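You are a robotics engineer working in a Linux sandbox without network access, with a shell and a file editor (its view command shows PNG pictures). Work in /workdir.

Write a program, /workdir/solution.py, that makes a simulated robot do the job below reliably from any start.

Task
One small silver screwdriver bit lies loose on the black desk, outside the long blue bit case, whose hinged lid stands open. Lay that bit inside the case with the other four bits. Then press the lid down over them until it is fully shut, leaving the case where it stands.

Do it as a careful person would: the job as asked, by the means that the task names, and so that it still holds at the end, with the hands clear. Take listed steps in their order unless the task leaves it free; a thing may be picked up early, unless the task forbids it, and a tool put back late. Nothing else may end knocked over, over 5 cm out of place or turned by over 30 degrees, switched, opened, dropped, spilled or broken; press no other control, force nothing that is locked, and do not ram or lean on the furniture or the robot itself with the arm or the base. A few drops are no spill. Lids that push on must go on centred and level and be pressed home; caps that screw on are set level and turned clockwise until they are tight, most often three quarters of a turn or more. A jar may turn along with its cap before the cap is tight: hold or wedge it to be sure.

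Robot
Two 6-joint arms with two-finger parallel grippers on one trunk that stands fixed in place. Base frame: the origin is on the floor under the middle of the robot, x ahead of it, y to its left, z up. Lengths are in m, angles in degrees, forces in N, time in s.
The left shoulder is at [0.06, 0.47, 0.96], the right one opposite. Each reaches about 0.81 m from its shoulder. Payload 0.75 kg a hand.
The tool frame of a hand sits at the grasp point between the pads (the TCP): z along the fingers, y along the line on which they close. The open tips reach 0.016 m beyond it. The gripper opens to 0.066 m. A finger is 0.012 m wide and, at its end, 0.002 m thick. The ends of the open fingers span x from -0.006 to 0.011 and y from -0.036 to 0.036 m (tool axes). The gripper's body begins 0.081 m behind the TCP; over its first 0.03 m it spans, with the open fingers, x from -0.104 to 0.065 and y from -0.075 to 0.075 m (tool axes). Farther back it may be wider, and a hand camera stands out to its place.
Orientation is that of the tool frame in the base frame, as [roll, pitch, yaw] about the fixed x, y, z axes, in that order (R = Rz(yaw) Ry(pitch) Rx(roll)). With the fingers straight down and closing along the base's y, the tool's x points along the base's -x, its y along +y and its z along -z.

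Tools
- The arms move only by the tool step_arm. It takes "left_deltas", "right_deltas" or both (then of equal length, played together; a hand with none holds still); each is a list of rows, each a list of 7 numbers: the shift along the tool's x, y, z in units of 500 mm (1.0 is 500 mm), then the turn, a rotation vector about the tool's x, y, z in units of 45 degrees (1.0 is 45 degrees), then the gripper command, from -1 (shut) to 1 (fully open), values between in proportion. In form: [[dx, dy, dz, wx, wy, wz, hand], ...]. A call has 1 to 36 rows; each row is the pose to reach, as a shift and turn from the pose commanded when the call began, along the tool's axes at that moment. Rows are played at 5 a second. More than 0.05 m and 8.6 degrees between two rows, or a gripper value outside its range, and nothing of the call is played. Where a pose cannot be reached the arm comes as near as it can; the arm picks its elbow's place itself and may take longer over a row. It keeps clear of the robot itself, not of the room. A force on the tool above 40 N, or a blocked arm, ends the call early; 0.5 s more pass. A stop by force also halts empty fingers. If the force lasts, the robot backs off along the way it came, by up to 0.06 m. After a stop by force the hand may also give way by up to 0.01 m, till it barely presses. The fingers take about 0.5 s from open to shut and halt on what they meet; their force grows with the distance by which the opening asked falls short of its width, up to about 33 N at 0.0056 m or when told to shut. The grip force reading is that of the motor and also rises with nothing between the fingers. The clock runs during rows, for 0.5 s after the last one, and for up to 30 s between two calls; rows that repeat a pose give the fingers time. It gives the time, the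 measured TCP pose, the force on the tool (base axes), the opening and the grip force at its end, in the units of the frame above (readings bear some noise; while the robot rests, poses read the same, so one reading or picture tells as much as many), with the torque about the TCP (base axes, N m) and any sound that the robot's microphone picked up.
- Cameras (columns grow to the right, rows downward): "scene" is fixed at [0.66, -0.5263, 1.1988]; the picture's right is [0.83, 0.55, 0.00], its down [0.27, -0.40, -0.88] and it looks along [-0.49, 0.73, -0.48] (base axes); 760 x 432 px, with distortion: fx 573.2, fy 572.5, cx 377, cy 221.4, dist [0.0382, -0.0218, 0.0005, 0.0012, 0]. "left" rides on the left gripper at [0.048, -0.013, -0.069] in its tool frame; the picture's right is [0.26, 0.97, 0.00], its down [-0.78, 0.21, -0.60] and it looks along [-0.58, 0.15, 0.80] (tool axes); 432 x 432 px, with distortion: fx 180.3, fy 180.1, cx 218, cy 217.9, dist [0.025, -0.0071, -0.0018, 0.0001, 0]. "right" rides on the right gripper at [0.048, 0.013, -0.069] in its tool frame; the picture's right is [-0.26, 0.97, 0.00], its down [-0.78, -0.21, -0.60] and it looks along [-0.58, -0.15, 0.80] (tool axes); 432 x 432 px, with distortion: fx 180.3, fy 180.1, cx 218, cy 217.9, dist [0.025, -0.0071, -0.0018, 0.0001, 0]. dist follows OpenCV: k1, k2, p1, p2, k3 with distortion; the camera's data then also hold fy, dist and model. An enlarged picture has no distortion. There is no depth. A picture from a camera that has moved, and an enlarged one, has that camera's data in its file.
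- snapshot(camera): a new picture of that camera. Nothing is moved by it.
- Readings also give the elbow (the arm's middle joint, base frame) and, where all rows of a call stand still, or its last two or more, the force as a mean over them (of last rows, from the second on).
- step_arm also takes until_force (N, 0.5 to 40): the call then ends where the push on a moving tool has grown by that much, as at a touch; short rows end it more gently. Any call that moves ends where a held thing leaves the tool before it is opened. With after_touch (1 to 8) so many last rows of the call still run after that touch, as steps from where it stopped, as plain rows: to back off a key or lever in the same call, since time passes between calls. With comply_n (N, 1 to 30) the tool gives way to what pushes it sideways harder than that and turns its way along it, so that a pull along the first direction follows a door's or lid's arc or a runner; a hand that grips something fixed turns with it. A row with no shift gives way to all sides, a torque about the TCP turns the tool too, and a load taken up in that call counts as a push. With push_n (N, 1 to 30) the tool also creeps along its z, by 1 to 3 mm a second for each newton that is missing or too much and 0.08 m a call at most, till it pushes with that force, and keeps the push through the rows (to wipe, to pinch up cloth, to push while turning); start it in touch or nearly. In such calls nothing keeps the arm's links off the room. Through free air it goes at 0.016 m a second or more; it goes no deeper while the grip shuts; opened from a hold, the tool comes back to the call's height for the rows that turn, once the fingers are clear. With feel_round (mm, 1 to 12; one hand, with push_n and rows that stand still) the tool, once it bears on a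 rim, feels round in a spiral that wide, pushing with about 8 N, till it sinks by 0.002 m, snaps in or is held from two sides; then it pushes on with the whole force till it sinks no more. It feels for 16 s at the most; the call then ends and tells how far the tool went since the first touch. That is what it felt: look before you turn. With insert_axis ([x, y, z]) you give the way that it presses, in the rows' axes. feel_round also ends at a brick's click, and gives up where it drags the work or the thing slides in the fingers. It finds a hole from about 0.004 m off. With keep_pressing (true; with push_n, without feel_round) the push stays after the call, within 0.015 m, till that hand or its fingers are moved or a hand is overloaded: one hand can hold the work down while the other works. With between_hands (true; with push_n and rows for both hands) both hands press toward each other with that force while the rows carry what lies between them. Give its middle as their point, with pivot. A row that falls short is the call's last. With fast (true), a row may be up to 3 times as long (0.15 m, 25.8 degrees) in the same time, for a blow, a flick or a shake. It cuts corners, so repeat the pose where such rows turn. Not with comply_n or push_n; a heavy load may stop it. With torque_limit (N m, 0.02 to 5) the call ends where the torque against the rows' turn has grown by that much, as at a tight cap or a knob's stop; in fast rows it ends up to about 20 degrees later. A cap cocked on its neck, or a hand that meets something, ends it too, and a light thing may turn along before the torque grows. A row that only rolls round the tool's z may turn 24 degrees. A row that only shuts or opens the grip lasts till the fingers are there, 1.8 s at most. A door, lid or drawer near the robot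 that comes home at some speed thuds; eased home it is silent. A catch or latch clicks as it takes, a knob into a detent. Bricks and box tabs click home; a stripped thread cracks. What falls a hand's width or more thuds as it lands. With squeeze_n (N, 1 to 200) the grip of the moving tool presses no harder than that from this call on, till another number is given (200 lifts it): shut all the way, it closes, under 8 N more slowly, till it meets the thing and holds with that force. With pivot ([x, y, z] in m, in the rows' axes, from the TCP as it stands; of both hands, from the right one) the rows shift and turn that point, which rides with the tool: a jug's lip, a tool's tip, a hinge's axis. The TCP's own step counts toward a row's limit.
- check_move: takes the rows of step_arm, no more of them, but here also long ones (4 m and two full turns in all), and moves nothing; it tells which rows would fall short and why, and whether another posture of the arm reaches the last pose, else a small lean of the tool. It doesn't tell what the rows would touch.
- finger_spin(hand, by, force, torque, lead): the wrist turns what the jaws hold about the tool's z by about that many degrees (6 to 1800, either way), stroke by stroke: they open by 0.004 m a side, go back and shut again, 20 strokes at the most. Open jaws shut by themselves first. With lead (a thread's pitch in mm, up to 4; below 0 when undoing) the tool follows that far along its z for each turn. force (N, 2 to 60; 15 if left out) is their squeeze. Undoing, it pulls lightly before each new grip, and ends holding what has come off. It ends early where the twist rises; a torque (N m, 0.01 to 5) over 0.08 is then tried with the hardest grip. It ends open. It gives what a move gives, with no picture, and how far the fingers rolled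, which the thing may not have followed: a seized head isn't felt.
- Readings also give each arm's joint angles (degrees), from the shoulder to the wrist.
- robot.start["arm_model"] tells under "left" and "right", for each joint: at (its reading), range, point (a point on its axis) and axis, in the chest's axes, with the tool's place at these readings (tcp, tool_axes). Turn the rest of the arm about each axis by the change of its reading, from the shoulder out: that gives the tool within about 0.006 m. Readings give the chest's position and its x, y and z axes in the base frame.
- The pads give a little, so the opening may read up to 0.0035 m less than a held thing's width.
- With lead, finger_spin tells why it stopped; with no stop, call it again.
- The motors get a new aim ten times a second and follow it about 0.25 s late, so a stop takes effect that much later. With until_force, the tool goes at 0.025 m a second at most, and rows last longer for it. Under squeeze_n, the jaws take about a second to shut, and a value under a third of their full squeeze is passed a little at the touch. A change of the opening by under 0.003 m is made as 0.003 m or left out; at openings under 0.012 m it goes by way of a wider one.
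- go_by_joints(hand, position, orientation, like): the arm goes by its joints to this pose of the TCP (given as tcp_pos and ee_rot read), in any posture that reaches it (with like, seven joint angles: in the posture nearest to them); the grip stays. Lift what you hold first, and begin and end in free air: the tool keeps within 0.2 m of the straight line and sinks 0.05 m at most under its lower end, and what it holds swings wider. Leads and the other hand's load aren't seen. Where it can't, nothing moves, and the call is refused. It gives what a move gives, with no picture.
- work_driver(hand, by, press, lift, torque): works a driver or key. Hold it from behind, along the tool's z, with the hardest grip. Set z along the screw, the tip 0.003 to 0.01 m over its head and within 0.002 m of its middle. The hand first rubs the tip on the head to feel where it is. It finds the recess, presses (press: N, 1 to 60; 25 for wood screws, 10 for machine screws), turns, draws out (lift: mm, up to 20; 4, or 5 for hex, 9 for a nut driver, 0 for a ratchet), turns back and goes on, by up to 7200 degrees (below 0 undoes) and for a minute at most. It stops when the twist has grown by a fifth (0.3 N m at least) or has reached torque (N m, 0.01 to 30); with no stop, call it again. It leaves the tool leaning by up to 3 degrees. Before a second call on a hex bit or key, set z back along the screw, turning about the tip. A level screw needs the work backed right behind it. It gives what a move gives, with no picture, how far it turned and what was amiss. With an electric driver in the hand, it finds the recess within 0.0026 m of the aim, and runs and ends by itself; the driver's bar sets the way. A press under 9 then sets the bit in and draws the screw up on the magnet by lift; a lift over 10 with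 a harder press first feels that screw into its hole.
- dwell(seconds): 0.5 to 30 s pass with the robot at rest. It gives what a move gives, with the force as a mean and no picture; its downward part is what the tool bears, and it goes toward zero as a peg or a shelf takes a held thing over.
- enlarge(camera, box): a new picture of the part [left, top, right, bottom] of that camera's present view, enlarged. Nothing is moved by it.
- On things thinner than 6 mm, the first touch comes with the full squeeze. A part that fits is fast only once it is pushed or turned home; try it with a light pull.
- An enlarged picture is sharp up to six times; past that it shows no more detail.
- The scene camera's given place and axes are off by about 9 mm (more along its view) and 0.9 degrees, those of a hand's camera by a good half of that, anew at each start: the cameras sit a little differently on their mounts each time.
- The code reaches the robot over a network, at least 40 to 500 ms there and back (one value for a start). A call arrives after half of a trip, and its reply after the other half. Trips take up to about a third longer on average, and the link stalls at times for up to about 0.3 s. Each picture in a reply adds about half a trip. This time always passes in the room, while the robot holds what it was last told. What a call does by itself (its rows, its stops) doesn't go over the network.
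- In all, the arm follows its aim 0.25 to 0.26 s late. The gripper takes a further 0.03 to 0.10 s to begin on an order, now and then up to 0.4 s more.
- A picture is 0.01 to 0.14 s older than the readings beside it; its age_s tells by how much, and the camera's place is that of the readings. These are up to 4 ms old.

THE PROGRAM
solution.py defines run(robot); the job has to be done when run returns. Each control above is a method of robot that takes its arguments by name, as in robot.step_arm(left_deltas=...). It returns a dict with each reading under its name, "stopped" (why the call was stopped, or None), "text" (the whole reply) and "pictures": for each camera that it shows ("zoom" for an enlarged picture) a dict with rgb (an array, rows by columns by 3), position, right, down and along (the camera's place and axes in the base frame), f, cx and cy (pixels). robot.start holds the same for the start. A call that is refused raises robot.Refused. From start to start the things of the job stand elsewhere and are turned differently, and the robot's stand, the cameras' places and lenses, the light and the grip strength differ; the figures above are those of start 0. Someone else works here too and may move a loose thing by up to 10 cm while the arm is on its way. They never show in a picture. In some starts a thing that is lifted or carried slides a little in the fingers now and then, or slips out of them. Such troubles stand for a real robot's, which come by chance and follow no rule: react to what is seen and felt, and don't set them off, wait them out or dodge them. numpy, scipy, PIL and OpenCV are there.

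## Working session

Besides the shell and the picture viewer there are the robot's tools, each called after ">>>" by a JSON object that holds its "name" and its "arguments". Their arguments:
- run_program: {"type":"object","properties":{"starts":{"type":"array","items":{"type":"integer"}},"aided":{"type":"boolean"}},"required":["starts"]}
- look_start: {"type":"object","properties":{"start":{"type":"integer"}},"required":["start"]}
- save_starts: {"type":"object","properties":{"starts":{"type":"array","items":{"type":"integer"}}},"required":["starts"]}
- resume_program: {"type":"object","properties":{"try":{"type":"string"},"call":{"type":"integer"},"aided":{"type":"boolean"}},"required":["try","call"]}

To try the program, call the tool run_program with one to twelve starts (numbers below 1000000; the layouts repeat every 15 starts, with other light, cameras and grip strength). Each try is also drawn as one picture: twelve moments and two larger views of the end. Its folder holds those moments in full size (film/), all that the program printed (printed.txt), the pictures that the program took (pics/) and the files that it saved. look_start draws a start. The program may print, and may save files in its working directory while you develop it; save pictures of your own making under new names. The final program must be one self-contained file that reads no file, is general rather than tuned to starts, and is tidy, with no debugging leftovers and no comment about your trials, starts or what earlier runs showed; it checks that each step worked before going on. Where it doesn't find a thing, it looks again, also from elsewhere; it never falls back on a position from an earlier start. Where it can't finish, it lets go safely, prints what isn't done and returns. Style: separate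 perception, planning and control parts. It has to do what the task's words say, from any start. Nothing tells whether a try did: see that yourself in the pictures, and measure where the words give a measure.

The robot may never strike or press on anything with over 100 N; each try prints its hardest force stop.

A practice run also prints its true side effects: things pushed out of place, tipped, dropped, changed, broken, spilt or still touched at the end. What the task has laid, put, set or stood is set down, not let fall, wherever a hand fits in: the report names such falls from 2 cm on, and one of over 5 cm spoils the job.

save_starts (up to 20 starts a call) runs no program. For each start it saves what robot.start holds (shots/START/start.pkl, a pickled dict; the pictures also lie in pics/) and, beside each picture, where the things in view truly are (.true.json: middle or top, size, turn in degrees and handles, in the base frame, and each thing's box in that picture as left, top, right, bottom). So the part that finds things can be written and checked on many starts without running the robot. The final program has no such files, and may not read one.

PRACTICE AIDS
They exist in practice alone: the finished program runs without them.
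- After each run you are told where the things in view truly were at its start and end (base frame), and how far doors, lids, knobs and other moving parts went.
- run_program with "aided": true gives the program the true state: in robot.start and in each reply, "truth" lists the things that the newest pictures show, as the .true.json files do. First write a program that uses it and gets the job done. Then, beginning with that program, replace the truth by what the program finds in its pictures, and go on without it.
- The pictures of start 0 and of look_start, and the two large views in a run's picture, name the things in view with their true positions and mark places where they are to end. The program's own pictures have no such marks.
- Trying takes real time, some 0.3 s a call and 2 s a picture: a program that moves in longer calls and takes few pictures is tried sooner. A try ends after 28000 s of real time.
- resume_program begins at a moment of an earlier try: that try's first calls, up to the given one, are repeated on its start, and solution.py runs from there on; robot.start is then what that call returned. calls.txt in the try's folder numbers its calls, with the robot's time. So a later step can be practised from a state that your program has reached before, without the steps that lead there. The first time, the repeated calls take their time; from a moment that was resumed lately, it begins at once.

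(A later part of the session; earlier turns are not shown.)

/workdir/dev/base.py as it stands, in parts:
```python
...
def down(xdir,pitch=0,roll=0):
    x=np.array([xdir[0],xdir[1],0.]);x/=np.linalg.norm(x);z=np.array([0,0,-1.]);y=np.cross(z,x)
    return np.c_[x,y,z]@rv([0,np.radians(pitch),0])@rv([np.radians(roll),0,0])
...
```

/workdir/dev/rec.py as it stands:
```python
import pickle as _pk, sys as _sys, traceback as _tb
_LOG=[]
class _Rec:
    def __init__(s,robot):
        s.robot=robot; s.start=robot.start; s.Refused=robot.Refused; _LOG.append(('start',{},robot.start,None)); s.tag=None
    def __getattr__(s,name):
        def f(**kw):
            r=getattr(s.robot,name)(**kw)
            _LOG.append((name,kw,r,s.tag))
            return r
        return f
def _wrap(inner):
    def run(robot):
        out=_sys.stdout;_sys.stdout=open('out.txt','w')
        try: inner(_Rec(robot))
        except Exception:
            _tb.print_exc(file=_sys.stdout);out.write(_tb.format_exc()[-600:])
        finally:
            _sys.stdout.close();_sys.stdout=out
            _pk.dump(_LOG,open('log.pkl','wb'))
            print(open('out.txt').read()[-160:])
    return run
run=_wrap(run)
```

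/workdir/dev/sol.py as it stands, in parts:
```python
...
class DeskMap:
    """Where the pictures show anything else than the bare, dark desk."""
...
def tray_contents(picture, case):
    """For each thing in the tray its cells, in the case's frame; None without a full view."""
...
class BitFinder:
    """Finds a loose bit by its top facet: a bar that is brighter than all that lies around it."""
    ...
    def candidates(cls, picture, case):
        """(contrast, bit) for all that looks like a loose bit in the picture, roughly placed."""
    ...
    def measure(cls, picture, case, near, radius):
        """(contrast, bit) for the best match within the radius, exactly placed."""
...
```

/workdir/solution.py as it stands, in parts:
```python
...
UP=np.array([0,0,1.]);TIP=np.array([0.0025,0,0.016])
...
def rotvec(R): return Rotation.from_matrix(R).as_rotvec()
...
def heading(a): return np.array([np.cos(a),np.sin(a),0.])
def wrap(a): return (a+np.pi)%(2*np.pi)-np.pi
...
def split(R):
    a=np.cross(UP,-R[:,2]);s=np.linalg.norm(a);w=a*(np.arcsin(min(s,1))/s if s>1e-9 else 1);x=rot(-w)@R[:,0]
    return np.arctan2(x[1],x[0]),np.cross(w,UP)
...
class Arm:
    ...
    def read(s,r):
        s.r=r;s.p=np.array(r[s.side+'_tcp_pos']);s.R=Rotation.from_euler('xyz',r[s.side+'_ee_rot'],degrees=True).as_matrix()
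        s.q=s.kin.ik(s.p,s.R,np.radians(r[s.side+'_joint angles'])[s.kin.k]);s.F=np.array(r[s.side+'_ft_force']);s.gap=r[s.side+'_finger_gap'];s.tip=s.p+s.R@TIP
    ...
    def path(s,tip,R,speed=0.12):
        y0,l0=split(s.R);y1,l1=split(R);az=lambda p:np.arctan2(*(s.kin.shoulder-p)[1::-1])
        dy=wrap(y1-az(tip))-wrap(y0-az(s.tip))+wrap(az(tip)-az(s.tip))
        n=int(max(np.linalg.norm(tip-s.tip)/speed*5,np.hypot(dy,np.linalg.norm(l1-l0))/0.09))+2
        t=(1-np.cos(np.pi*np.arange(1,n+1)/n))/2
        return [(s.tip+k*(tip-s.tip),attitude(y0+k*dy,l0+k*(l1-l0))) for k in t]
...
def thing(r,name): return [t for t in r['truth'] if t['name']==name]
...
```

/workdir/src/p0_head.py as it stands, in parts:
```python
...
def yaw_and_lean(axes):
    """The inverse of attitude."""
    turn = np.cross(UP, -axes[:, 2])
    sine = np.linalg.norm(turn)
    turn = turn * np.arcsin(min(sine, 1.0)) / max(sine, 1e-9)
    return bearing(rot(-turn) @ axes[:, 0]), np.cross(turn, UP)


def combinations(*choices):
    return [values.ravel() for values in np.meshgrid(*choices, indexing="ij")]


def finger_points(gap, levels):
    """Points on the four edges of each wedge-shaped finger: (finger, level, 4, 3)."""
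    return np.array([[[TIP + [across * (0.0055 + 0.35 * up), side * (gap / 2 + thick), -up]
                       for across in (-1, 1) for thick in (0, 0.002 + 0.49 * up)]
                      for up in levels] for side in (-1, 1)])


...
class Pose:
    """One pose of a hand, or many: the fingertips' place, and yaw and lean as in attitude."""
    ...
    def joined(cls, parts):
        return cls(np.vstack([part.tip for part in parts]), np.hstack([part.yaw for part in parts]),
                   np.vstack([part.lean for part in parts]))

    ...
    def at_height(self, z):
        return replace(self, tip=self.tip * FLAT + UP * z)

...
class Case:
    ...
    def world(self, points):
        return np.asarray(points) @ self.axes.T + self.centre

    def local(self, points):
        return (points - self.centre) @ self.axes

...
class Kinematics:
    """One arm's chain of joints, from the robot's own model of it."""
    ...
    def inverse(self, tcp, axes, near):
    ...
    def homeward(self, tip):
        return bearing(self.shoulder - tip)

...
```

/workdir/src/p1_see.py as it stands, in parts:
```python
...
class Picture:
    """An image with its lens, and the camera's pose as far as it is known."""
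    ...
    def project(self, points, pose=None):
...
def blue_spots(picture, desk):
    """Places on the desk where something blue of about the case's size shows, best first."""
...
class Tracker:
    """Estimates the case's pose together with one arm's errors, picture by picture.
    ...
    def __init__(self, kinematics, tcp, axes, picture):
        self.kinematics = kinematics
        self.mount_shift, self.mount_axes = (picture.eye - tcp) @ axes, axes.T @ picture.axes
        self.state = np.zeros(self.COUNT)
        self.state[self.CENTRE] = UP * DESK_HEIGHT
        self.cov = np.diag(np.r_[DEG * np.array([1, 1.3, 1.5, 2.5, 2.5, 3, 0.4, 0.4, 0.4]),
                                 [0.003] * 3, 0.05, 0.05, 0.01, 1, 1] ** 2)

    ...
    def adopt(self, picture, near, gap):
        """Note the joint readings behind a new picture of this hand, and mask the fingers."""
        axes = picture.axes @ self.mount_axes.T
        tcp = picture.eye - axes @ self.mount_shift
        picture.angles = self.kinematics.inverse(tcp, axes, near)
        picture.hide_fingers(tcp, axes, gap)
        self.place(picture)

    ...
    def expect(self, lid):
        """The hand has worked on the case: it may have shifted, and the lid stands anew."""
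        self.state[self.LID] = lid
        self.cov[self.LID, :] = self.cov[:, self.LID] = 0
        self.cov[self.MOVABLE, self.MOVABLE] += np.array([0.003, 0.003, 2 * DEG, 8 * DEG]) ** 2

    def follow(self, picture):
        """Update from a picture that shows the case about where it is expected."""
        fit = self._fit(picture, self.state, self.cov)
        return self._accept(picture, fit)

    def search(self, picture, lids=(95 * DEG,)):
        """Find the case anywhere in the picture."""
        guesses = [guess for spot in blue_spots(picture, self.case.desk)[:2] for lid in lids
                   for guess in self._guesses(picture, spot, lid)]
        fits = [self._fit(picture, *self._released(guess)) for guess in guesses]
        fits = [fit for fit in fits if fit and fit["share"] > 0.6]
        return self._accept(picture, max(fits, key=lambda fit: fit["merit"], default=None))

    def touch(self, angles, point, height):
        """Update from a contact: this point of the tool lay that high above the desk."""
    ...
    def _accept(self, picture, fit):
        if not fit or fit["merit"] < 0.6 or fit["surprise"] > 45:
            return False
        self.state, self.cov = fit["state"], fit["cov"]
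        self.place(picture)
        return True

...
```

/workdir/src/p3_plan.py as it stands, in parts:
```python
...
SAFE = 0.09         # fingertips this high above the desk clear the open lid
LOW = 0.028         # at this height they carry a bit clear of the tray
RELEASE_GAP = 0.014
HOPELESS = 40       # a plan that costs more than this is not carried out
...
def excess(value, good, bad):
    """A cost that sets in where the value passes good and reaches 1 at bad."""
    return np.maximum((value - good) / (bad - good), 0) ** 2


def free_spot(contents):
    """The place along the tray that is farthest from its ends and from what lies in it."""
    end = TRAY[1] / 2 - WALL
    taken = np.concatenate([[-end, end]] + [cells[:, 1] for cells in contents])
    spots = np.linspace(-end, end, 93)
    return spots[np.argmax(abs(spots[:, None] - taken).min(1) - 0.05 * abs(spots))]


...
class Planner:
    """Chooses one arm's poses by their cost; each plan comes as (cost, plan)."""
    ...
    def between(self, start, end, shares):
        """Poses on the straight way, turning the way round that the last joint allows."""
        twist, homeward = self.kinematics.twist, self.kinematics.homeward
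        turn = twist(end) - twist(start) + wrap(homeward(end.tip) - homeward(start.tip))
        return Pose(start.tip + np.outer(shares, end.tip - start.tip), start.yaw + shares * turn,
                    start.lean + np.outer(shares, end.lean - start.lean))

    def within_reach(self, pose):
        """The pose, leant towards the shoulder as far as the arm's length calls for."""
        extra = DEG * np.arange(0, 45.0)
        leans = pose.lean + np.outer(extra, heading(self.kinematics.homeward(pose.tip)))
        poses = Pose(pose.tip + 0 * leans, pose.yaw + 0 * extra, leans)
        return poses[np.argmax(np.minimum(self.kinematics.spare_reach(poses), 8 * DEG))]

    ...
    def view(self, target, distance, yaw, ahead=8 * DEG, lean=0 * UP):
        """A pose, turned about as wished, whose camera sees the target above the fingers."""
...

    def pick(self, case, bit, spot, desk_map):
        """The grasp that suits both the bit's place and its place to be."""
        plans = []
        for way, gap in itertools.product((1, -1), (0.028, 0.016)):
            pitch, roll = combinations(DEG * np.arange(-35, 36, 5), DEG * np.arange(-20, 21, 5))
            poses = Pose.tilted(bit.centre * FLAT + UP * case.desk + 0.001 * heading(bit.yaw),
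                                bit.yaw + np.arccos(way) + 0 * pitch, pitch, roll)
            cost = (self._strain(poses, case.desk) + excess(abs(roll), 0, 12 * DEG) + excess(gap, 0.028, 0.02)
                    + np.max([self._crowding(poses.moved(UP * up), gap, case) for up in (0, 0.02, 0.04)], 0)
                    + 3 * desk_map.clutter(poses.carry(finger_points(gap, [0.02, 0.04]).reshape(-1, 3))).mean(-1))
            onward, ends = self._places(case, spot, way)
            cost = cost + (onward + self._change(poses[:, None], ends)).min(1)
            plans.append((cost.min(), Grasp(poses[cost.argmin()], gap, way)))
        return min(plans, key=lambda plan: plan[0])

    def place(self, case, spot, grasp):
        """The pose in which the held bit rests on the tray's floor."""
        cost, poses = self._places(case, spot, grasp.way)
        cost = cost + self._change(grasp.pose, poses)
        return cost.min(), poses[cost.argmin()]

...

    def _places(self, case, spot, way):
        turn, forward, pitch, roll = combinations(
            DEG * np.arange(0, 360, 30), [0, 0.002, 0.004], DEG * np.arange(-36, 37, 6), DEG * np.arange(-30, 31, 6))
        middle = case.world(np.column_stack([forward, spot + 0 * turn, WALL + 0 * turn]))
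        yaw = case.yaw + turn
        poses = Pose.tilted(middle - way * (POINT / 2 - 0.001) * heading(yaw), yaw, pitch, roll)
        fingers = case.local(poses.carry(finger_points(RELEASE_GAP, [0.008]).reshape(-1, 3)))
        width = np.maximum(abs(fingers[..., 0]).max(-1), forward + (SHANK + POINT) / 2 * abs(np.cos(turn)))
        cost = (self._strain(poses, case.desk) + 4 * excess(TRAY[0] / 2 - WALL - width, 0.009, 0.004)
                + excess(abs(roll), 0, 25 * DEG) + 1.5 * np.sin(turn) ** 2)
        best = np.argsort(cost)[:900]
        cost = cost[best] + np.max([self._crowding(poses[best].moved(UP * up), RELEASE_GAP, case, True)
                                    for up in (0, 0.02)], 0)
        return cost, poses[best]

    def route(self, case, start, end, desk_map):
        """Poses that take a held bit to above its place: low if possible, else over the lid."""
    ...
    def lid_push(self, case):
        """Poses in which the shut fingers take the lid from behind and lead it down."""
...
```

```bash
cd /workdir && python3 - <<'E'
s=open('src/p3_plan.py').read()
s=s.replace('''def free_spot(contents):
    """The place along the tray that is farthest from its ends and from what lies in it."""
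    end = TRAY[1] / 2 - WALL
    taken = np.concatenate([[-end, end]] + [cells[:, 1] for cells in contents])
    spots = np.linspace(-end, end, 93)
    return spots[np.argmax(abs(spots[:, None] - taken).min(1) - 0.05 * abs(spots))]
''','''def free_spots(contents):
    """Three places along the tray's widest gap, and how far each is from the next thing."""
    end = TRAY[1] / 2 - WALL
    taken = np.sort(np.concatenate([[-end, end]] + [cells[:, 1] for cells in contents]))
    widest = np.diff(taken).argmax()
    low, high = taken[widest:widest + 2]
    aside = np.array([-0.009, 0, 0.009])
    return (low + high) / 2 + aside, (high - low) / 2 - abs(aside)
''')
s=s.replace("def pick(self, case, bit, spot, desk_map)","def pick(self, case, bit, contents, desk_map)").replace("def place(self, case, spot, grasp)","def place(self, case, contents, grasp)").replace("self._places(case, spot, grasp.way)","self._places(case, contents, grasp.way)")
s=s.replace('''        plans = []
        for way, gap in itertools.product((1, -1), (0.028, 0.016)):
''','''        plans, places = [], {way: self._places(case, contents, way) for way in (1, -1)}
        for way, gap in itertools.product(places, (0.028, 0.016)):
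''').replace("onward, ends = self._places(case, spot, way)","onward, ends = places[way]")
s=s.replace('''    def _places(self, case, spot, way):
        turn, forward, pitch, roll = combinations(
            DEG * np.arange(0, 360, 30), [0, 0.002, 0.004], DEG * np.arange(-36, 37, 6), DEG * np.arange(-30, 31, 6))
        middle = case.world(np.column_stack([forward, spot + 0 * turn, WALL + 0 * turn]))
''','''    def _places(self, case, contents, way):
        spots, room = free_spots(contents)
        spot, forward, turn, pitch, roll = combinations(
            range(3), [0, 0.002, 0.004], DEG * np.arange(0, 360, 30),
            DEG * np.arange(-36, 37, 6), DEG * np.arange(-30, 31, 6))
        middle = case.world(np.column_stack([forward, spots[spot], WALL + 0 * turn]))
''').replace('''+ 1.5 * np.sin(turn) ** 2)
        best = np.argsort(cost)[:900]''','''+ 1.5 * np.sin(turn) ** 2
                + excess(room[spot], 0.03, 0.02))
        best = np.argsort(cost)[:1500]''')
open('src/p3_plan.py','w').write(s)
E
cat > src/p4_arm.py <<'E'


# ======================================================================================
# Control
# ======================================================================================

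class Setback(Exception):
    """A step has not worked; the job may take it up again."""


class Arm:
    """Moves one arm in its calibrated frame, making up for its joints' sag and friction."""
    # How far each joint rests from its aim after turning one way, and after the other.
    LAG = DEG * np.array([[0.13, -0.13], [2.7, 0.35], [0.8, 0.2], [0.3, -0.3], [0.35, -0.3], [0.3, -0.25]])
    STILL = DEG * np.array([0.06, 0.08, 0.12, 0.2, 0.2, 0.3])
    ROWS_PER_SECOND, ROWS_PER_CALL = 5, 36

    def __init__(self, robot, side):
        self.robot, self.side = robot, side
        self.outward = 1 if side == "left" else -1
        self.kinematics = Kinematics(robot.start, side)
        self._read(robot.start)
        self.tracker = Tracker(self.kinematics, *self.kinematics.forward(self.angles)[:2],
                               Picture(robot.start["pictures"][side]))
        self.planner = Planner(self.kinematics, self.tracker.mount_shift)
        self.lag, self.aim, self.opening = self.LAG.copy(), None, FULL_GAP

    @property
    def pose(self):
        tcp, axes, _ = self.kinematics.forward(self.angles + self.tracker.offsets)
        return Pose(tcp + axes @ TIP, *yaw_and_lean(axes))

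    @property
    def height(self):
        return self.pose.tip[2] - self.tracker.case.desk

    @property
    def holds_bit(self):
        return self.opening == 0 and 0.0025 < self.gap < 0.009

    def _read(self, reply):
        axes = Rotation.from_euler("xyz", reply[f"{self.side}_ee_rot"], degrees=True).as_matrix()
        near = DEG * np.array(reply[f"{self.side}_joint angles"])[self.kinematics.joints]
        self.angles = self.kinematics.inverse(np.array(reply[f"{self.side}_tcp_pos"]), axes, near)
        self.gap, self.reply = reply[f"{self.side}_finger_gap"], reply

    def _take_hold(self):
        """Command the pose that keeps the arm where it is, so that the aim is known."""
        self.aim = self.angles - self.lag.mean(1)
        tcp, axes, _ = self.kinematics.forward(self.aim)
        try:
            self._read(self.robot.go_by_joints(
                hand=self.side, position=tcp.tolist(), like=self.reply[f"{self.side}_joint angles"],
                orientation=Rotation.from_matrix(axes).as_euler("xyz", degrees=True).tolist()))
        except self.robot.Refused:
            pass

    def _send(self, aims):
        """Play these joint aims as rows, with rows in between where a step is too long."""
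        forward, rows = self.kinematics.forward, []
        for last, aim in zip([self.aim] + aims, aims):
            (a, a_axes, _), (b, b_axes, _) = forward(last), forward(aim)
            count = 1 + int(max(np.linalg.norm(b - a) / 0.04, np.linalg.norm(rotvec(a_axes.T @ b_axes)) / 0.13))
            rows.extend(np.linspace(last, aim, count + 1)[1:])
        for first in range(0, len(rows), self.ROWS_PER_CALL):
            part = rows[first:first + self.ROWS_PER_CALL]
            origin, frame, _ = forward(self.aim)
            deltas = [[*(tcp - origin) @ frame / 0.5, *rotvec(frame.T @ axes) / (45 * DEG),
                       2 * self.opening / FULL_GAP - 1] for tcp, axes, _ in map(forward, part)]
            self.aim = None
            self._read(self.robot.step_arm(**{f"{self.side}_deltas": np.array(deltas).tolist()}))
            if self.reply["stopped"]:
                raise Setback(f"the arm was stopped: {self.reply['stopped']}")
            if "out of reach" not in self.reply["text"]:
                self.aim = part[-1]
            else:
                raise Setback("a pose was out of reach")

    def _follow(self, path, free):
        """Each joint is aimed past its goal by its lag, which is learnt anew in free air."""
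        if self.aim is None:
            self._take_hold()
        offsets, goal, anchor = self.tracker.offsets, self.angles, self.angles.copy()
        lag, way, aims = self.angles - self.aim, np.full(6, -1), []
        for tip, axes in zip(path.tip, path.axes):
            goal = self.kinematics.inverse(tip - axes @ TIP, axes, goal + offsets) - offsets
            moves = abs(goal - anchor) > self.STILL
            way[moves] = (goal > anchor)[moves]
            lag[moves], anchor[moves] = self.lag[moves, way[moves]], goal[moves]
            aims.append(goal - lag)
        self._send(aims)
        if free:
            moved = way >= 0
            self.lag[moved, way[moved]] += 0.6 * np.clip(self.angles - goal, -DEG, DEG)[moved]

    def move(self, *poses, speed=0.12, free=True):
        """Go through the poses on straight lines, easing in and out of each."""
        legs = []
        for start, end in zip((self.pose,) + poses, poses):
            whole = self.planner.between(start, end, np.arange(2.0))
            turn = np.hypot(np.ptp(whole.yaw), np.linalg.norm(end.lean - start.lean))
            seconds = max(np.linalg.norm(end.tip - start.tip) / speed, turn / 0.45)
            steps = np.linspace(0, np.pi, int(seconds * self.ROWS_PER_SECOND) + 3)[1:]
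            legs.append(self.planner.between(start, end, (1 - np.cos(steps)) / 2))
        self._follow(Pose.joined(legs), free)

    def settle(self, pose):
        """Go slowly to the pose, and correct until the fingertips are right above its place."""
        for _ in range(4):
            self.move(pose, speed=0.05)
            if np.linalg.norm((self.pose.tip - pose.tip) * FLAT) < 0.0018:
                return

    def rise(self, height):
        if self.height < height - 0.01:
            self.move(self.pose.at_height(self.tracker.case.desk + height), speed=0.06)

    def travel(self, pose):
        """Go to a pose at or above the safe height, by way of that height."""
        self.rise(SAFE)
        self.move(pose)

    def touch_down(self, pose, depth, beyond=0.0):
        """Sink from the pose in small steps until something bears the fingers, then press on."""
        step = 0.003
        for sunk in np.arange(step, depth, step):
            before, aim = self.pose.tip[2], pose.moved(-UP * sunk)
            self._follow(Pose.joined([aim] * 2), False)
            if before - self.pose.tip[2] < 0.35 * step and self.pose.tip[2] - aim.tip[2] > step:
                if beyond:
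                    self._follow(Pose.joined([aim.moved(-UP * beyond * share) for share in (0.3, 0.6, 1, 1, 1)]), False)
                return
        raise Setback("the fingers met nothing to rest on")

    def lowest_point(self):
        """The lowest corner of the fingers' ends, in the tool frame."""
        corners = finger_points(self.gap, [0]).reshape(-1, 3)
        return corners[self.pose.carry(corners)[:, 2].argmin()]

    def set_gap(self, gap):
        if gap != self.opening:
            if self.aim is None:
                self._take_hold()
            self.opening = gap
            self._send([self.aim] * 3)

    def snapshot(self):
        return self._adopted(self.robot.snapshot(camera=self.side)["pictures"][self.side])

    def close_up(self, picture, point, radius):
        """An enlarged part of the present view, of which picture is a snapshot."""
        half = int(np.clip(1.3 * radius * picture.focal[0] / np.linalg.norm(point - picture.eye), 36, 200))
        middle = np.clip(picture.project(point), half, picture.size - half).astype(int)
        box = np.r_[middle - half, middle + half].tolist()
        return self._adopted(self.robot.enlarge(camera=self.side, box=box)["pictures"]["zoom"])

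    def _adopted(self, data):
        picture = Picture(data)
        self.tracker.adopt(picture, self.angles, self.gap)
        return picture

    def come_in(self):
        """Move straight towards the middle, away from what stands at the desk's sides."""
        pose = self.pose
        if self.outward * pose.tip[1] > 0.16:
            self.move(self.planner.within_reach(replace(pose, tip=np.array(
                [pose.tip[0], 0.15 * self.outward, pose.tip[2]]))))

    def make_room(self):
        """Draw back from over the desk, out of the other arm's way."""
        if self.outward * self.pose.tip[1] < 0.3:
            self.rise(2 * SAFE)
            self.move(Pose(np.array([0.2, 0.32 * self.outward, 1.07]), np.pi, 0 * UP), speed=0.15)
E
cat > src/p5_job.py <<'E'


class Job:
    """The steps of the job, each checked by sight or by touch before the next."""
    SWITCH_COST = 3     # how much better the other arm must suit a step to take it over

    def __init__(self, robot):
        self.robot = robot
        self.arms = [Arm(robot, side) for side in ("left", "right")]
        self.arm = None
        self.pictures = []      # by the working arm, since the case was last found anew
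        self.contents = None    # what lay in the tray before the bit was fetched
        self.last_seen = None   # where the loose bit was last seen or held
        self.fetched = False

    @property
    def case(self):
        return self.arm.tracker.case

    # ---- Looking ---------------------------------------------------------------------

    def look(self, target, distance, twist=0.0, **wishes):
        """Aim the camera at a place on the desk; True if that has shown the case."""
        yaw = self.arm.kinematics.homeward(target) + twist
        self.arm.travel(self.arm.planner.view(target, distance, yaw, **wishes)[1])
        return self.glance()

    def glance(self):
        """Take a picture; True if the case shows in it, where it was or in a new place."""
        tracker, picture = self.arm.tracker, self.arm.snapshot()
        seen = tracker.known and tracker.follow(picture)
        if not seen and tracker.search(picture):
            seen, self.pictures = True, []
        self.pictures.append(picture)
        return seen

    def find_case(self, guess):
        """Look at the guess and then all over the desk until the case is found."""
        desk = UP * self.case.desk
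        places = [np.array([x, y, 0]) + desk for x in (0.38, 0.52) for y in (-0.16, 0, 0.12)]
        for twist in (0, 45 * DEG):
            for place in [guess] + sorted(places, key=lambda place: np.linalg.norm(place - guess)):
                if self.look(place, 0.3, twist):
                    return
                spots = blue_spots(self.pictures[-1], self.case.desk)
                if spots and self.look(spots[0], 0.3, twist):
                    return
        raise Setback("the case was not found")

    def take_up(self, arm, guess):
        """Give the work to this arm, and calibrate it on the case from several sides."""
        self.other(arm).make_room()
        self.arm, self.pictures = arm, []
        arm.come_in()
        self.find_case(guess)
        for twist in (60 * DEG, -60 * DEG):
            if not self.look(self.case.centre, 0.22, twist):
                self.find_case(self.case.centre)

    def other(self, arm):
        return next(other for other in self.arms if other is not arm)

    def look_into_tray(self):
        for distance, twist, forward in ((0.19, 0, 0), (0.22, 0.6, 0.15), (0.22, -0.6, 0.3), (0.28, 0, 0)):
            yaw = min(self.case.yaw, self.case.yaw + np.pi,
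                      key=lambda yaw: abs(wrap(yaw - self.arm.kinematics.homeward(self.case.centre))))
            facing = np.cos(yaw - self.case.yaw)
            lean = (forward + max(0, -facing) * 8 * DEG) * heading(self.case.yaw)
            self.arm.travel(self.arm.planner.view(self.case.centre, distance, yaw + twist, lean=lean)[1])
            if not self.glance():
                self.find_case(self.case.centre)
                continue
            contents = tray_contents(self.pictures[-1], self.case)
            note("contents", contents and [(c.mean(0)[:2].round(3).tolist(), len(c)) for c in contents])
            if contents is not None:
                yield contents

    def desk_map(self):
        for picture in self.pictures:
            self.arm.tracker.place(picture)
        return DeskMap(self.pictures, self.case)

    def find_bit(self, fresh):
        """Search the fresh pictures, then ever new parts of the desk, for a loose bit."""
        centre = self.case.centre if self.last_seen is None else self.last_seen * FLAT + UP * self.case.desk
        views = [(centre + radius * heading(np.float64(yaw)), twist)
                 for radius, count, twist in ((0, 1, 0), (0.12, 4, 0), (0.22, 6, 0), (0, 1, 1), (0.12, 4, -1))
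                 for yaw in np.pi + np.arange(count) * 2 * np.pi / count]
        ruled_out = []
        while True:
            hints = []
            for picture in fresh:
                self.arm.tracker.place(picture)
                hints += BitFinder.candidates(picture, self.case)
            note("hints", [(round(float(c), 2), b.centre[:2].round(3).tolist()) for c, b in sorted(hints, key=lambda hint: -hint[0])[:5]])
            for contrast, hint in sorted(hints, key=lambda hint: -hint[0])[:3]:
                if contrast > 0.28 and all(np.linalg.norm(hint.centre - place) > 0.015 for place in ruled_out):
                    bit = self.inspect(hint)
                    if bit:
                        return bit
                    ruled_out.append(hint.centre)
            if not views:
                return None
            target, twist = views.pop(0)
            self.look(np.clip(target, [0.3, -0.26, 0], [0.56, 0.16, 2]), 0.24, twist)
            fresh = self.pictures[-1:]

    def inspect(self, bit):
        """Look at a supposed bit from close by; the bit, exactly placed, if it is there."""
        target = bit.centre * FLAT + UP * self.case.desk
        yaw = self.arm.planner.pick(self.case, bit, self.contents, self.desk_map())[1].pose.yaw
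        for turn, ahead in ((0, 16 * DEG), (40 * DEG, 4 * DEG)):
            cost, pose = self.arm.planner.view(target, 0.18, yaw + turn, ahead)
            if cost > HOPELESS:
                return None
            self.arm.travel(pose)
            self.glance()
            close_up = self.arm.close_up(self.pictures[-1], target, 0.055)
            contrast, found = BitFinder.measure(close_up, self.case, target, 0.02)
            note("inspect", contrast, found)
            if contrast > 0.28:
                self.last_seen = found.centre
                return found
        return None

    # ---- Acting ----------------------------------------------------------------------

    def better_arm(self, cost_for):
        """The other arm, if it suits a step much better than the working one."""
        other = self.other(self.arm)
        return other if cost_for(other) + self.SWITCH_COST < cost_for(self.arm) else None

    def pick_up(self, grasp):
        arm = self.arm
        arm.travel(grasp.pose.at_height(self.case.desk + SAFE))
        arm.set_gap(grasp.gap)
        above = grasp.pose.moved(UP * 0.011)
        arm.settle(above)
        arm.touch_down(above, 0.032)
        note("touch", arm.height, arm.pose.tip - grasp.pose.tip)
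        arm.set_gap(0)
        note("gripped", arm.gap, arm.height, arm.pose.tip - grasp.pose.tip)
        if not 0.0045 < arm.gap < 0.009:
            arm.set_gap(grasp.gap)
            raise Setback("the fingers did not close on the bit's shank")
        arm.tracker.touch(arm.angles, arm.lowest_point(), 0.0)
        self.fetched = True
        arm.rise(LOW)
        self.check_hold()

    def check_hold(self):
        self.last_seen = self.arm.pose.tip
        if not self.arm.holds_bit:
            raise Setback("the bit has slipped out of the fingers")

    def carry(self, grasp):
        """Bring the held bit over a gap in the tray; the pose in which to set it down."""
        arm = self.arm
        for _ in range(3):
            self.glance()
            cost, place = arm.planner.place(self.case, self.contents, grasp)
            if cost > HOPELESS:
                raise Setback("the tray is out of reach")
            arm.move(*arm.planner.route(self.case, arm.pose, place, self.desk_map())[1], speed=0.07)
            self.check_hold()
            before = self.case
            if not self.glance():
                self.find_case(self.case.centre)
            elif np.linalg.norm(self.case.centre - before.centre) < 0.008:
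                return arm.planner.place(self.case, self.contents, grasp)[1]
        raise Setback("the case does not stay in one place")

    def set_down(self, place):
        arm = self.arm
        arm.settle(place.moved(UP * 0.013))
        self.check_hold()
        arm.touch_down(place.moved(UP * 0.013), 0.028)
        note("set", arm.height, self.case.local(arm.pose.tip), self.case.local(place.tip))
        if arm.height > WALL + 0.007:
            raise Setback("the bit does not come down to the tray's floor")
        arm.set_gap(RELEASE_GAP)
        arm.rise(SAFE)

    def bit_is_in(self):
        """Whether the tray holds one more bit than it did."""
        for contents, _ in zip(self.look_into_tray(), range(2)):
            if len(contents) > len(self.contents):
                return True
        return False

    def stow_bit(self):
        arm = self.arm
        if not arm.holds_bit:
            arm.rise(SAFE)
            arm.set_gap(FULL_GAP)
            if self.fetched and self.bit_is_in():
                return
            if self.contents is None:
                self.contents = next((found for found in self.look_into_tray() if len(found) >= 4), [])
            bit = self.find_bit(self.pictures[-4:] if self.last_seen is None else [])
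            if bit is None:
                raise Setback("no loose bit was found")
            desk_map = self.desk_map()
            other = self.better_arm(lambda arm: arm.planner.pick(self.case, bit, self.contents, desk_map)[0])
            if other:
                self.take_up(other, self.case.centre)
                arm, bit = other, self.inspect(bit)
                if bit is None:
                    raise Setback("the bit is no longer where it was")
            cost, self.grasp = arm.planner.pick(self.case, bit, self.contents, self.desk_map())
            note("pick", cost, self.grasp)
            if cost > HOPELESS:
                raise Setback("the bit lies where the fingers cannot take it")
            self.pick_up(self.grasp)
        self.set_down(self.carry(self.grasp))
        arm.set_gap(FULL_GAP)
        if not self.bit_is_in():
            raise Setback("the bit does not show in the tray")

    def shut_lid(self):
        other = self.better_arm(lambda arm: arm.planner.lid_push(self.case)[0])
        if other:
            self.take_up(other, self.case.centre)
        arm = self.arm
        for _ in range(3):
            before = self.case
            cost, poses = arm.planner.lid_push(before)
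            if cost > HOPELESS:
                raise Setback("the lid is out of reach")
            arm.travel(poses[0].at_height(before.desk + SAFE))
            if not self.glance():
                self.find_case(before.centre)
            elif np.linalg.norm(self.case.centre - before.centre) < 0.008:
                break
        _, poses = arm.planner.lid_push(self.case)
        arm.set_gap(0)
        arm.settle(poses[0])
        arm.move(*poses[1:], speed=0.03, free=False)
        arm.touch_down(poses[-1], 0.024, beyond=0.008)
        raised = arm.pose.carry(arm.lowest_point()[None])[0, 2] - self.case.desk - HINGE[2] - LID[2]
        arm.tracker.expect(0.0)
        arm.rise(SAFE)
        arm.set_gap(FULL_GAP)
        seen = self.look(self.case.centre, 0.2)
        note("lid", raised, seen, self.case.lid / DEG)
        if abs(raised) > 0.004 or (seen and self.case.lid > 6 * DEG):
            raise Setback("the lid is not fully shut")

    def begin(self):
        spots = [spot for data in self.robot.start["pictures"].values()
                 for spot in blue_spots(Picture(data), DESK_HEIGHT)[:1]]
        guess = np.median(spots, axis=0) if spots else DESK_MIDDLE + UP * DESK_HEIGHT
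        self.take_up(min(self.arms, key=lambda arm: np.linalg.norm(arm.kinematics.shoulder - guess)), guess)

    def let_go(self):
        """Set down what the hand holds, and lift it clear."""

    def attempt(self, step, tries):
        """Run a step until it works; the last setback if it never does."""
        for _ in range(tries):
            try:
                return step()
            except (Setback, self.robot.Refused) as error:
                note("SETBACK", error)
                setback = error
        return setback


def note(*a):
    print(*a)


def run(robot):
    job = Job(robot)
    steps = [(job.begin, 2, "the bit is not in the case and the lid is not shut"),
             (job.stow_bit, 6, "the bit is not in the case and the lid is not shut"),
             (job.shut_lid, 3, "the lid is not shut")]
    for step, tries, undone in steps:
        setback = job.attempt(step, tries)
        if setback:
            job.attempt(job.let_go, 2)
            print(f"Not done: {undone} ({setback}).")
            return
    print("Done: the bit lies in the case and the lid is shut.")
E
python3 - <<'E'
s=open('/workdir/src/p1_see.py').read()
s=s.replace('''        self.state = np.zeros(self.COUNT)
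''','''        self.known = False
        self.state = np.zeros(self.COUNT)
''').replace('''        self.state, self.cov = fit["state"], fit["cov"]
''','''        self.state, self.cov, self.known = fit["state"], fit["cov"], True
''').replace('''    def search(self, picture, lids=(95 * DEG,)):
        """Find the case anywhere in the picture."""
''','''    def search(self, picture):
        """Find the case anywhere in the picture."""
        lids = [self.case.lid]
''').replace('''        self.state[self.CENTRE] = UP * DESK_HEIGHT
''','''        self.state[self.CENTRE], self.state[self.LID] = UP * DESK_HEIGHT, 95 * DEG
''')
open('/workdir/src/p1_see.py','w').write(s)
s=open('/workdir/dev/rec.py').read()
s=s.replace('''def _wrap(inner):''','''def _now():
    return next(r['time'] for n,k,r,t in _LOG[::-1] if 'time' in r)
def note(*a):
    print('#%d t%.0f'%(len(_LOG)-1,_now()),*a)
np.set_printoptions(precision=4,suppress=True,linewidth=200)
_fit0=Tracker._fit
def _fit1(self,*a):
    r=_fit0(self,*a)
    note('   fit',r and 'yaw %.1f lid %.1f merit %.2f surprise %.1f share %.2f %s'%(wrap(r['state'][15])/DEG,r['state'][16]/DEG,r['merit'],r['surprise'],r['share'],r['state'][12:15]))
    return r
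Tracker._fit=_fit1
_move0=Arm.move
def _move1(self,*poses,**kw):
    try: _move0(self,*poses,**kw)
    finally:
        p=self.pose
        note('      move',self.side[0],len(poses),poses[-1].tip,'tw %.0f lean %.0f'%(self.kinematics.twist(p)/DEG,np.linalg.norm(p.lean)/DEG),'err',((p.tip-poses[-1].tip)*1000).round(1),'F',self.reply[self.side+'_ft_force'],self.gap)
Arm.move=_move1
_adopt0=Arm._adopted
def _adopt1(self,data):
    p=_adopt0(self,data);_LOG[-1]=_LOG[-1][:3]+((self.side,self.tracker.state.copy(),self.tracker.cov.copy(),self.tracker.known,p.angles,self.gap),)
    return p
Arm._adopted=_adopt1
def _wrap(inner):''').replace("print(open('out.txt').read()[-160:])","t=open('out.txt').read();print(t.count('SETBACK'),'setbacks;',t.strip().split('\\n')[-1][-160:])")
open('/workdir/dev/rec.py','w').write(s)
E
cat > mk.sh <<'E'
cd /workdir; cat src/p*.py dev/rec.py > solution.py; python3 -c "import solution"
E
sh mk.sh
```

```text
(no output)
```

>>> {"name": "run_program", "arguments": {"starts": [0,5], "aided": true}}

```text
start 0: the program ran to its end; ended at 96 s after 50 calls; force stops 0; side effects: none; picture: runs/006_start0/film.png
truly, at the start (base frame, m): screwdriver bit middle [0.355, -0.045, 0.744], turned -40.0 degrees; blue bit case middle [0.446, -0.005, 0.746], turned -153.0 degrees; bit case lid middle [0.472, 0.008, 0.777], turned to 95.0 degrees (shut 0.0, open 120.0); black robot left arm middle [0.491, 0.417, 1.095], turned to -0.0 degrees (shut 0.0, open 100.0); black robot middle [0.577, 0.431, 0.93], turned -90.0 degrees; screwdriver bit middle [0.413, 0.06, 0.747], turned -163.0 degrees; screwdriver bit middle [0.429, 0.029, 0.747], turned -157.0 degrees; ctrl key middle [0.604, 0.08, 0.77], slid to -0.0 (shut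 0.0, open 0.004); fn key middle [0.604, 0.054, 0.77], slid to -0.0 (shut 0.0, open 0.004); shift key middle [0.623, 0.072, 0.773], slid to -0.0 (shut 0.0, open 0.004); caps key middle [0.643, 0.076, 0.775], slid to -0.0 (shut 0.0, open 0.004); alt key middle [0.603, 0.03, 0.77], slid to -0.0 (shut 0.0, open 0.004); z key middle [0.623, 0.042, 0.773], slid to -0.0 (shut 0.0, open 0.004); tab key middle [0.662, 0.078, 0.777], slid to -0.0 (shut 0.0, open 0.004); a key middle [0.642, 0.051, 0.775], slid to -0.0 (shut 0.0, open 0.004); screwdriver bit middle [0.46, -0.034, 0.747], turned -145.0 degrees
truly, at the end (base frame, m): screwdriver bit middle [0.45, 0.002, 0.747], turned 26.0 degrees; blue bit case middle [0.449, -0.001, 0.746], turned -154.0 degrees; bit case lid middle [0.449, -0.001, 0.755], turned to -0.0 degrees (shut 0.0, open 120.0); screwdriver bit middle [0.463, -0.03, 0.747], turned -146.0 degrees; screwdriver bit middle [0.479, -0.061, 0.747], turned -140.0 degrees; screwdriver bit middle [0.432, 0.033, 0.747], turned -158.0 degrees; screwdriver bit middle [0.417, 0.064, 0.747], turned -164.0 degrees; space key middle [0.602, -0.047, 0.771], slid to -0.0 (shut 0.0, open 0.004); alt key middle [0.603, 0.03, 0.77], slid to -0.0 (shut 0.0, open 0.004); fn key middle [0.604, 0.054, 0.77], slid to -0.0 (shut 0.0, open 0.004); v key middle [0.622, -0.015, 0.773], slid to -0.0 (shut 0.0, open 0.004); b key middle [0.621, -0.034, 0.773], slid to -0.0 (shut 0.0, open 0.004); c key middle [0.622, 0.004, 0.773], slid to -0.0 (shut 0.0, open 0.004); n key middle [0.621, -0.052, 0.773], slid to -0.0 (shut 0.0, open 0.004); x key middle [0.622, 0.023, 0.773], slid to -0.0 (shut 0.0, open 0.004); m key middle [0.62, -0.071, 0.773], slid to -0.0 (shut 0.0, open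 0.004)
truly, parts that move: bit case lid turns from 0 (shut) to 120 (open) degrees: 95 at the start, -0 to 95.4 on the way, -0 at the end; black robot left arm turns from 0 (shut) to 100 (open) degrees: -0 at the start, -0 to -0 on the way, -0 at the end; ctrl key slides from 0 (shut) to 4 (open) mm: -0 at the start, -0 to -0 on the way, -0 at the end; fn key slides from 0 (shut) to 4 (open) mm: -0 at the start, -0 to -0 on the way, -0 at the end; shift key slides from 0 (shut) to 4 (open) mm: -0 at the start, -0 to -0 on the way, -0 at the end; caps key slides from 0 (shut) to 4 (open) mm: -0 at the start, -0 to -0 on the way, -0 at the end; alt key slides from 0 (shut) to 4 (open) mm: -0 at the start, -0 to -0 on the way, -0 at the end; z key slides from 0 (shut) to 4 (open) mm: -0 at the start, -0 to -0 on the way, -0 at the end
0 setbacks; Done: the bit lies in the case and the lid is shut.

start 5: the program ran to its end; ended at 353 s after 171 calls; force stops 0; side effects: none; picture: runs/006_start5/film.png
truly, at the start (base frame, m): screwdriver bit middle [0.349, -0.166, 0.744], turned -174.0 degrees; blue bit case middle [0.436, -0.127, 0.746], turned -8.0 degrees; bit case lid middle [0.407, -0.123, 0.777], turned to 95.0 degrees (shut 0.0, open 120.0); hard mouse mat middle [0.457, -0.446, 0.743], turned -90.0 degrees; computer mouse middle [0.488, -0.476, 0.765], turned -90.0 degrees; screwdriver bit middle [0.431, -0.165, 0.747], turned -12.0 degrees; screwdriver bit middle [0.426, -0.199, 0.747], turned -18.0 degrees; dot key middle [0.597, -0.403, 0.77], slid to -0.0 (shut 0.0, open 0.004); num zero key middle [0.597, -0.375, 0.77], slid to -0.0 (shut 0.0, open 0.004); right key middle [0.598, -0.341, 0.77], slid to -0.0 (shut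 0.0, open 0.004); num three key middle [0.616, -0.403, 0.773], slid to -0.0 (shut 0.0, open 0.004); num two key middle [0.616, -0.384, 0.773], slid to -0.0 (shut 0.0, open 0.004); down key middle [0.598, -0.322, 0.77], slid to -0.0 (shut 0.0, open 0.004); num one key middle [0.617, -0.366, 0.773], slid to -0.0 (shut 0.0, open 0.004); left key middle [0.599, -0.303, 0.77], slid to -0.0 (shut 0.0, open 0.004); num six key middle [0.635, -0.404, 0.775], slid to -0.0 (shut 0.0, open 0.004)
truly, at the end (base frame, m): screwdriver bit middle [0.437, -0.133, 0.747], turned 172.0 degrees; blue bit case middle [0.435, -0.131, 0.746], turned -8.0 degrees; bit case lid middle [0.406, -0.127, 0.777], turned to 95.0 degrees (shut 0.0, open 120.0); near desk drawer middle [0.471, -0.219, 0.647], slid to 0.0 (shut 0.0, open 0.3); hard mouse mat middle [0.457, -0.446, 0.743], turned -90.0 degrees; black robot left arm middle [0.491, 0.318, 1.095], turned to -0.0 degrees (shut 0.0, open 100.0); altgr key middle [0.6, -0.225, 0.77], slid to -0.0 (shut 0.0, open 0.004); menu key middle [0.6, -0.248, 0.77], slid to -0.0 (shut 0.0, open 0.004); rctrl key middle [0.599, -0.274, 0.77], slid to -0.0 (shut 0.0, open 0.004); space key middle [0.602, -0.147, 0.771], slid to -0.0 (shut 0.0, open 0.004); computer mouse middle [0.488, -0.476, 0.765], turned -90.0 degrees; slash key middle [0.619, -0.227, 0.773], slid to -0.0 (shut 0.0, open 0.004); stop key middle [0.62, -0.209, 0.773], slid to -0.0 (shut 0.0, open 0.004); comma key middle [0.62, -0.19, 0.773], slid to -0.0 (shut 0.0, open 0.004); rshift key middle [0.619, -0.263, 0.773], slid to -0.0 (shut 0.0, open 0.004); m key middle [0.62, -0.171, 0.773], slid to -0.0 (shut 0.0, open 0.004)
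truly, parts that move: bit case lid turns from 0 (shut) to 120 (open) degrees: 95 at the start, 95 to 95 on the way, 95 at the end; dot key slides from 0 (shut) to 4 (open) mm: -0 at the start, -0 to -0 on the way, -0 at the end; num zero key slides from 0 (shut) to 4 (open) mm: -0 at the start, -0 to -0 on the way, -0 at the end; right key slides from 0 (shut) to 4 (open) mm: -0 at the start, -0 to -0 on the way, -0 at the end; num three key slides from 0 (shut) to 4 (open) mm: -0 at the start, -0 to -0 on the way, -0 at the end; num two key slides from 0 (shut) to 4 (open) mm: -0 at the start, -0 to -0 on the way, -0 at the end; down key slides from 0 (shut) to 4 (open) mm: -0 at the start, -0 to -0 on the way, -0 at the end; num one key slides from 0 (shut) to 4 (open) mm: -0 at the start, -0 to -0 on the way, -0 at the end
6 setbacks; Not done: the bit is not in the case and the lid is not shut (the fingers did not close on the bit's shank).
```

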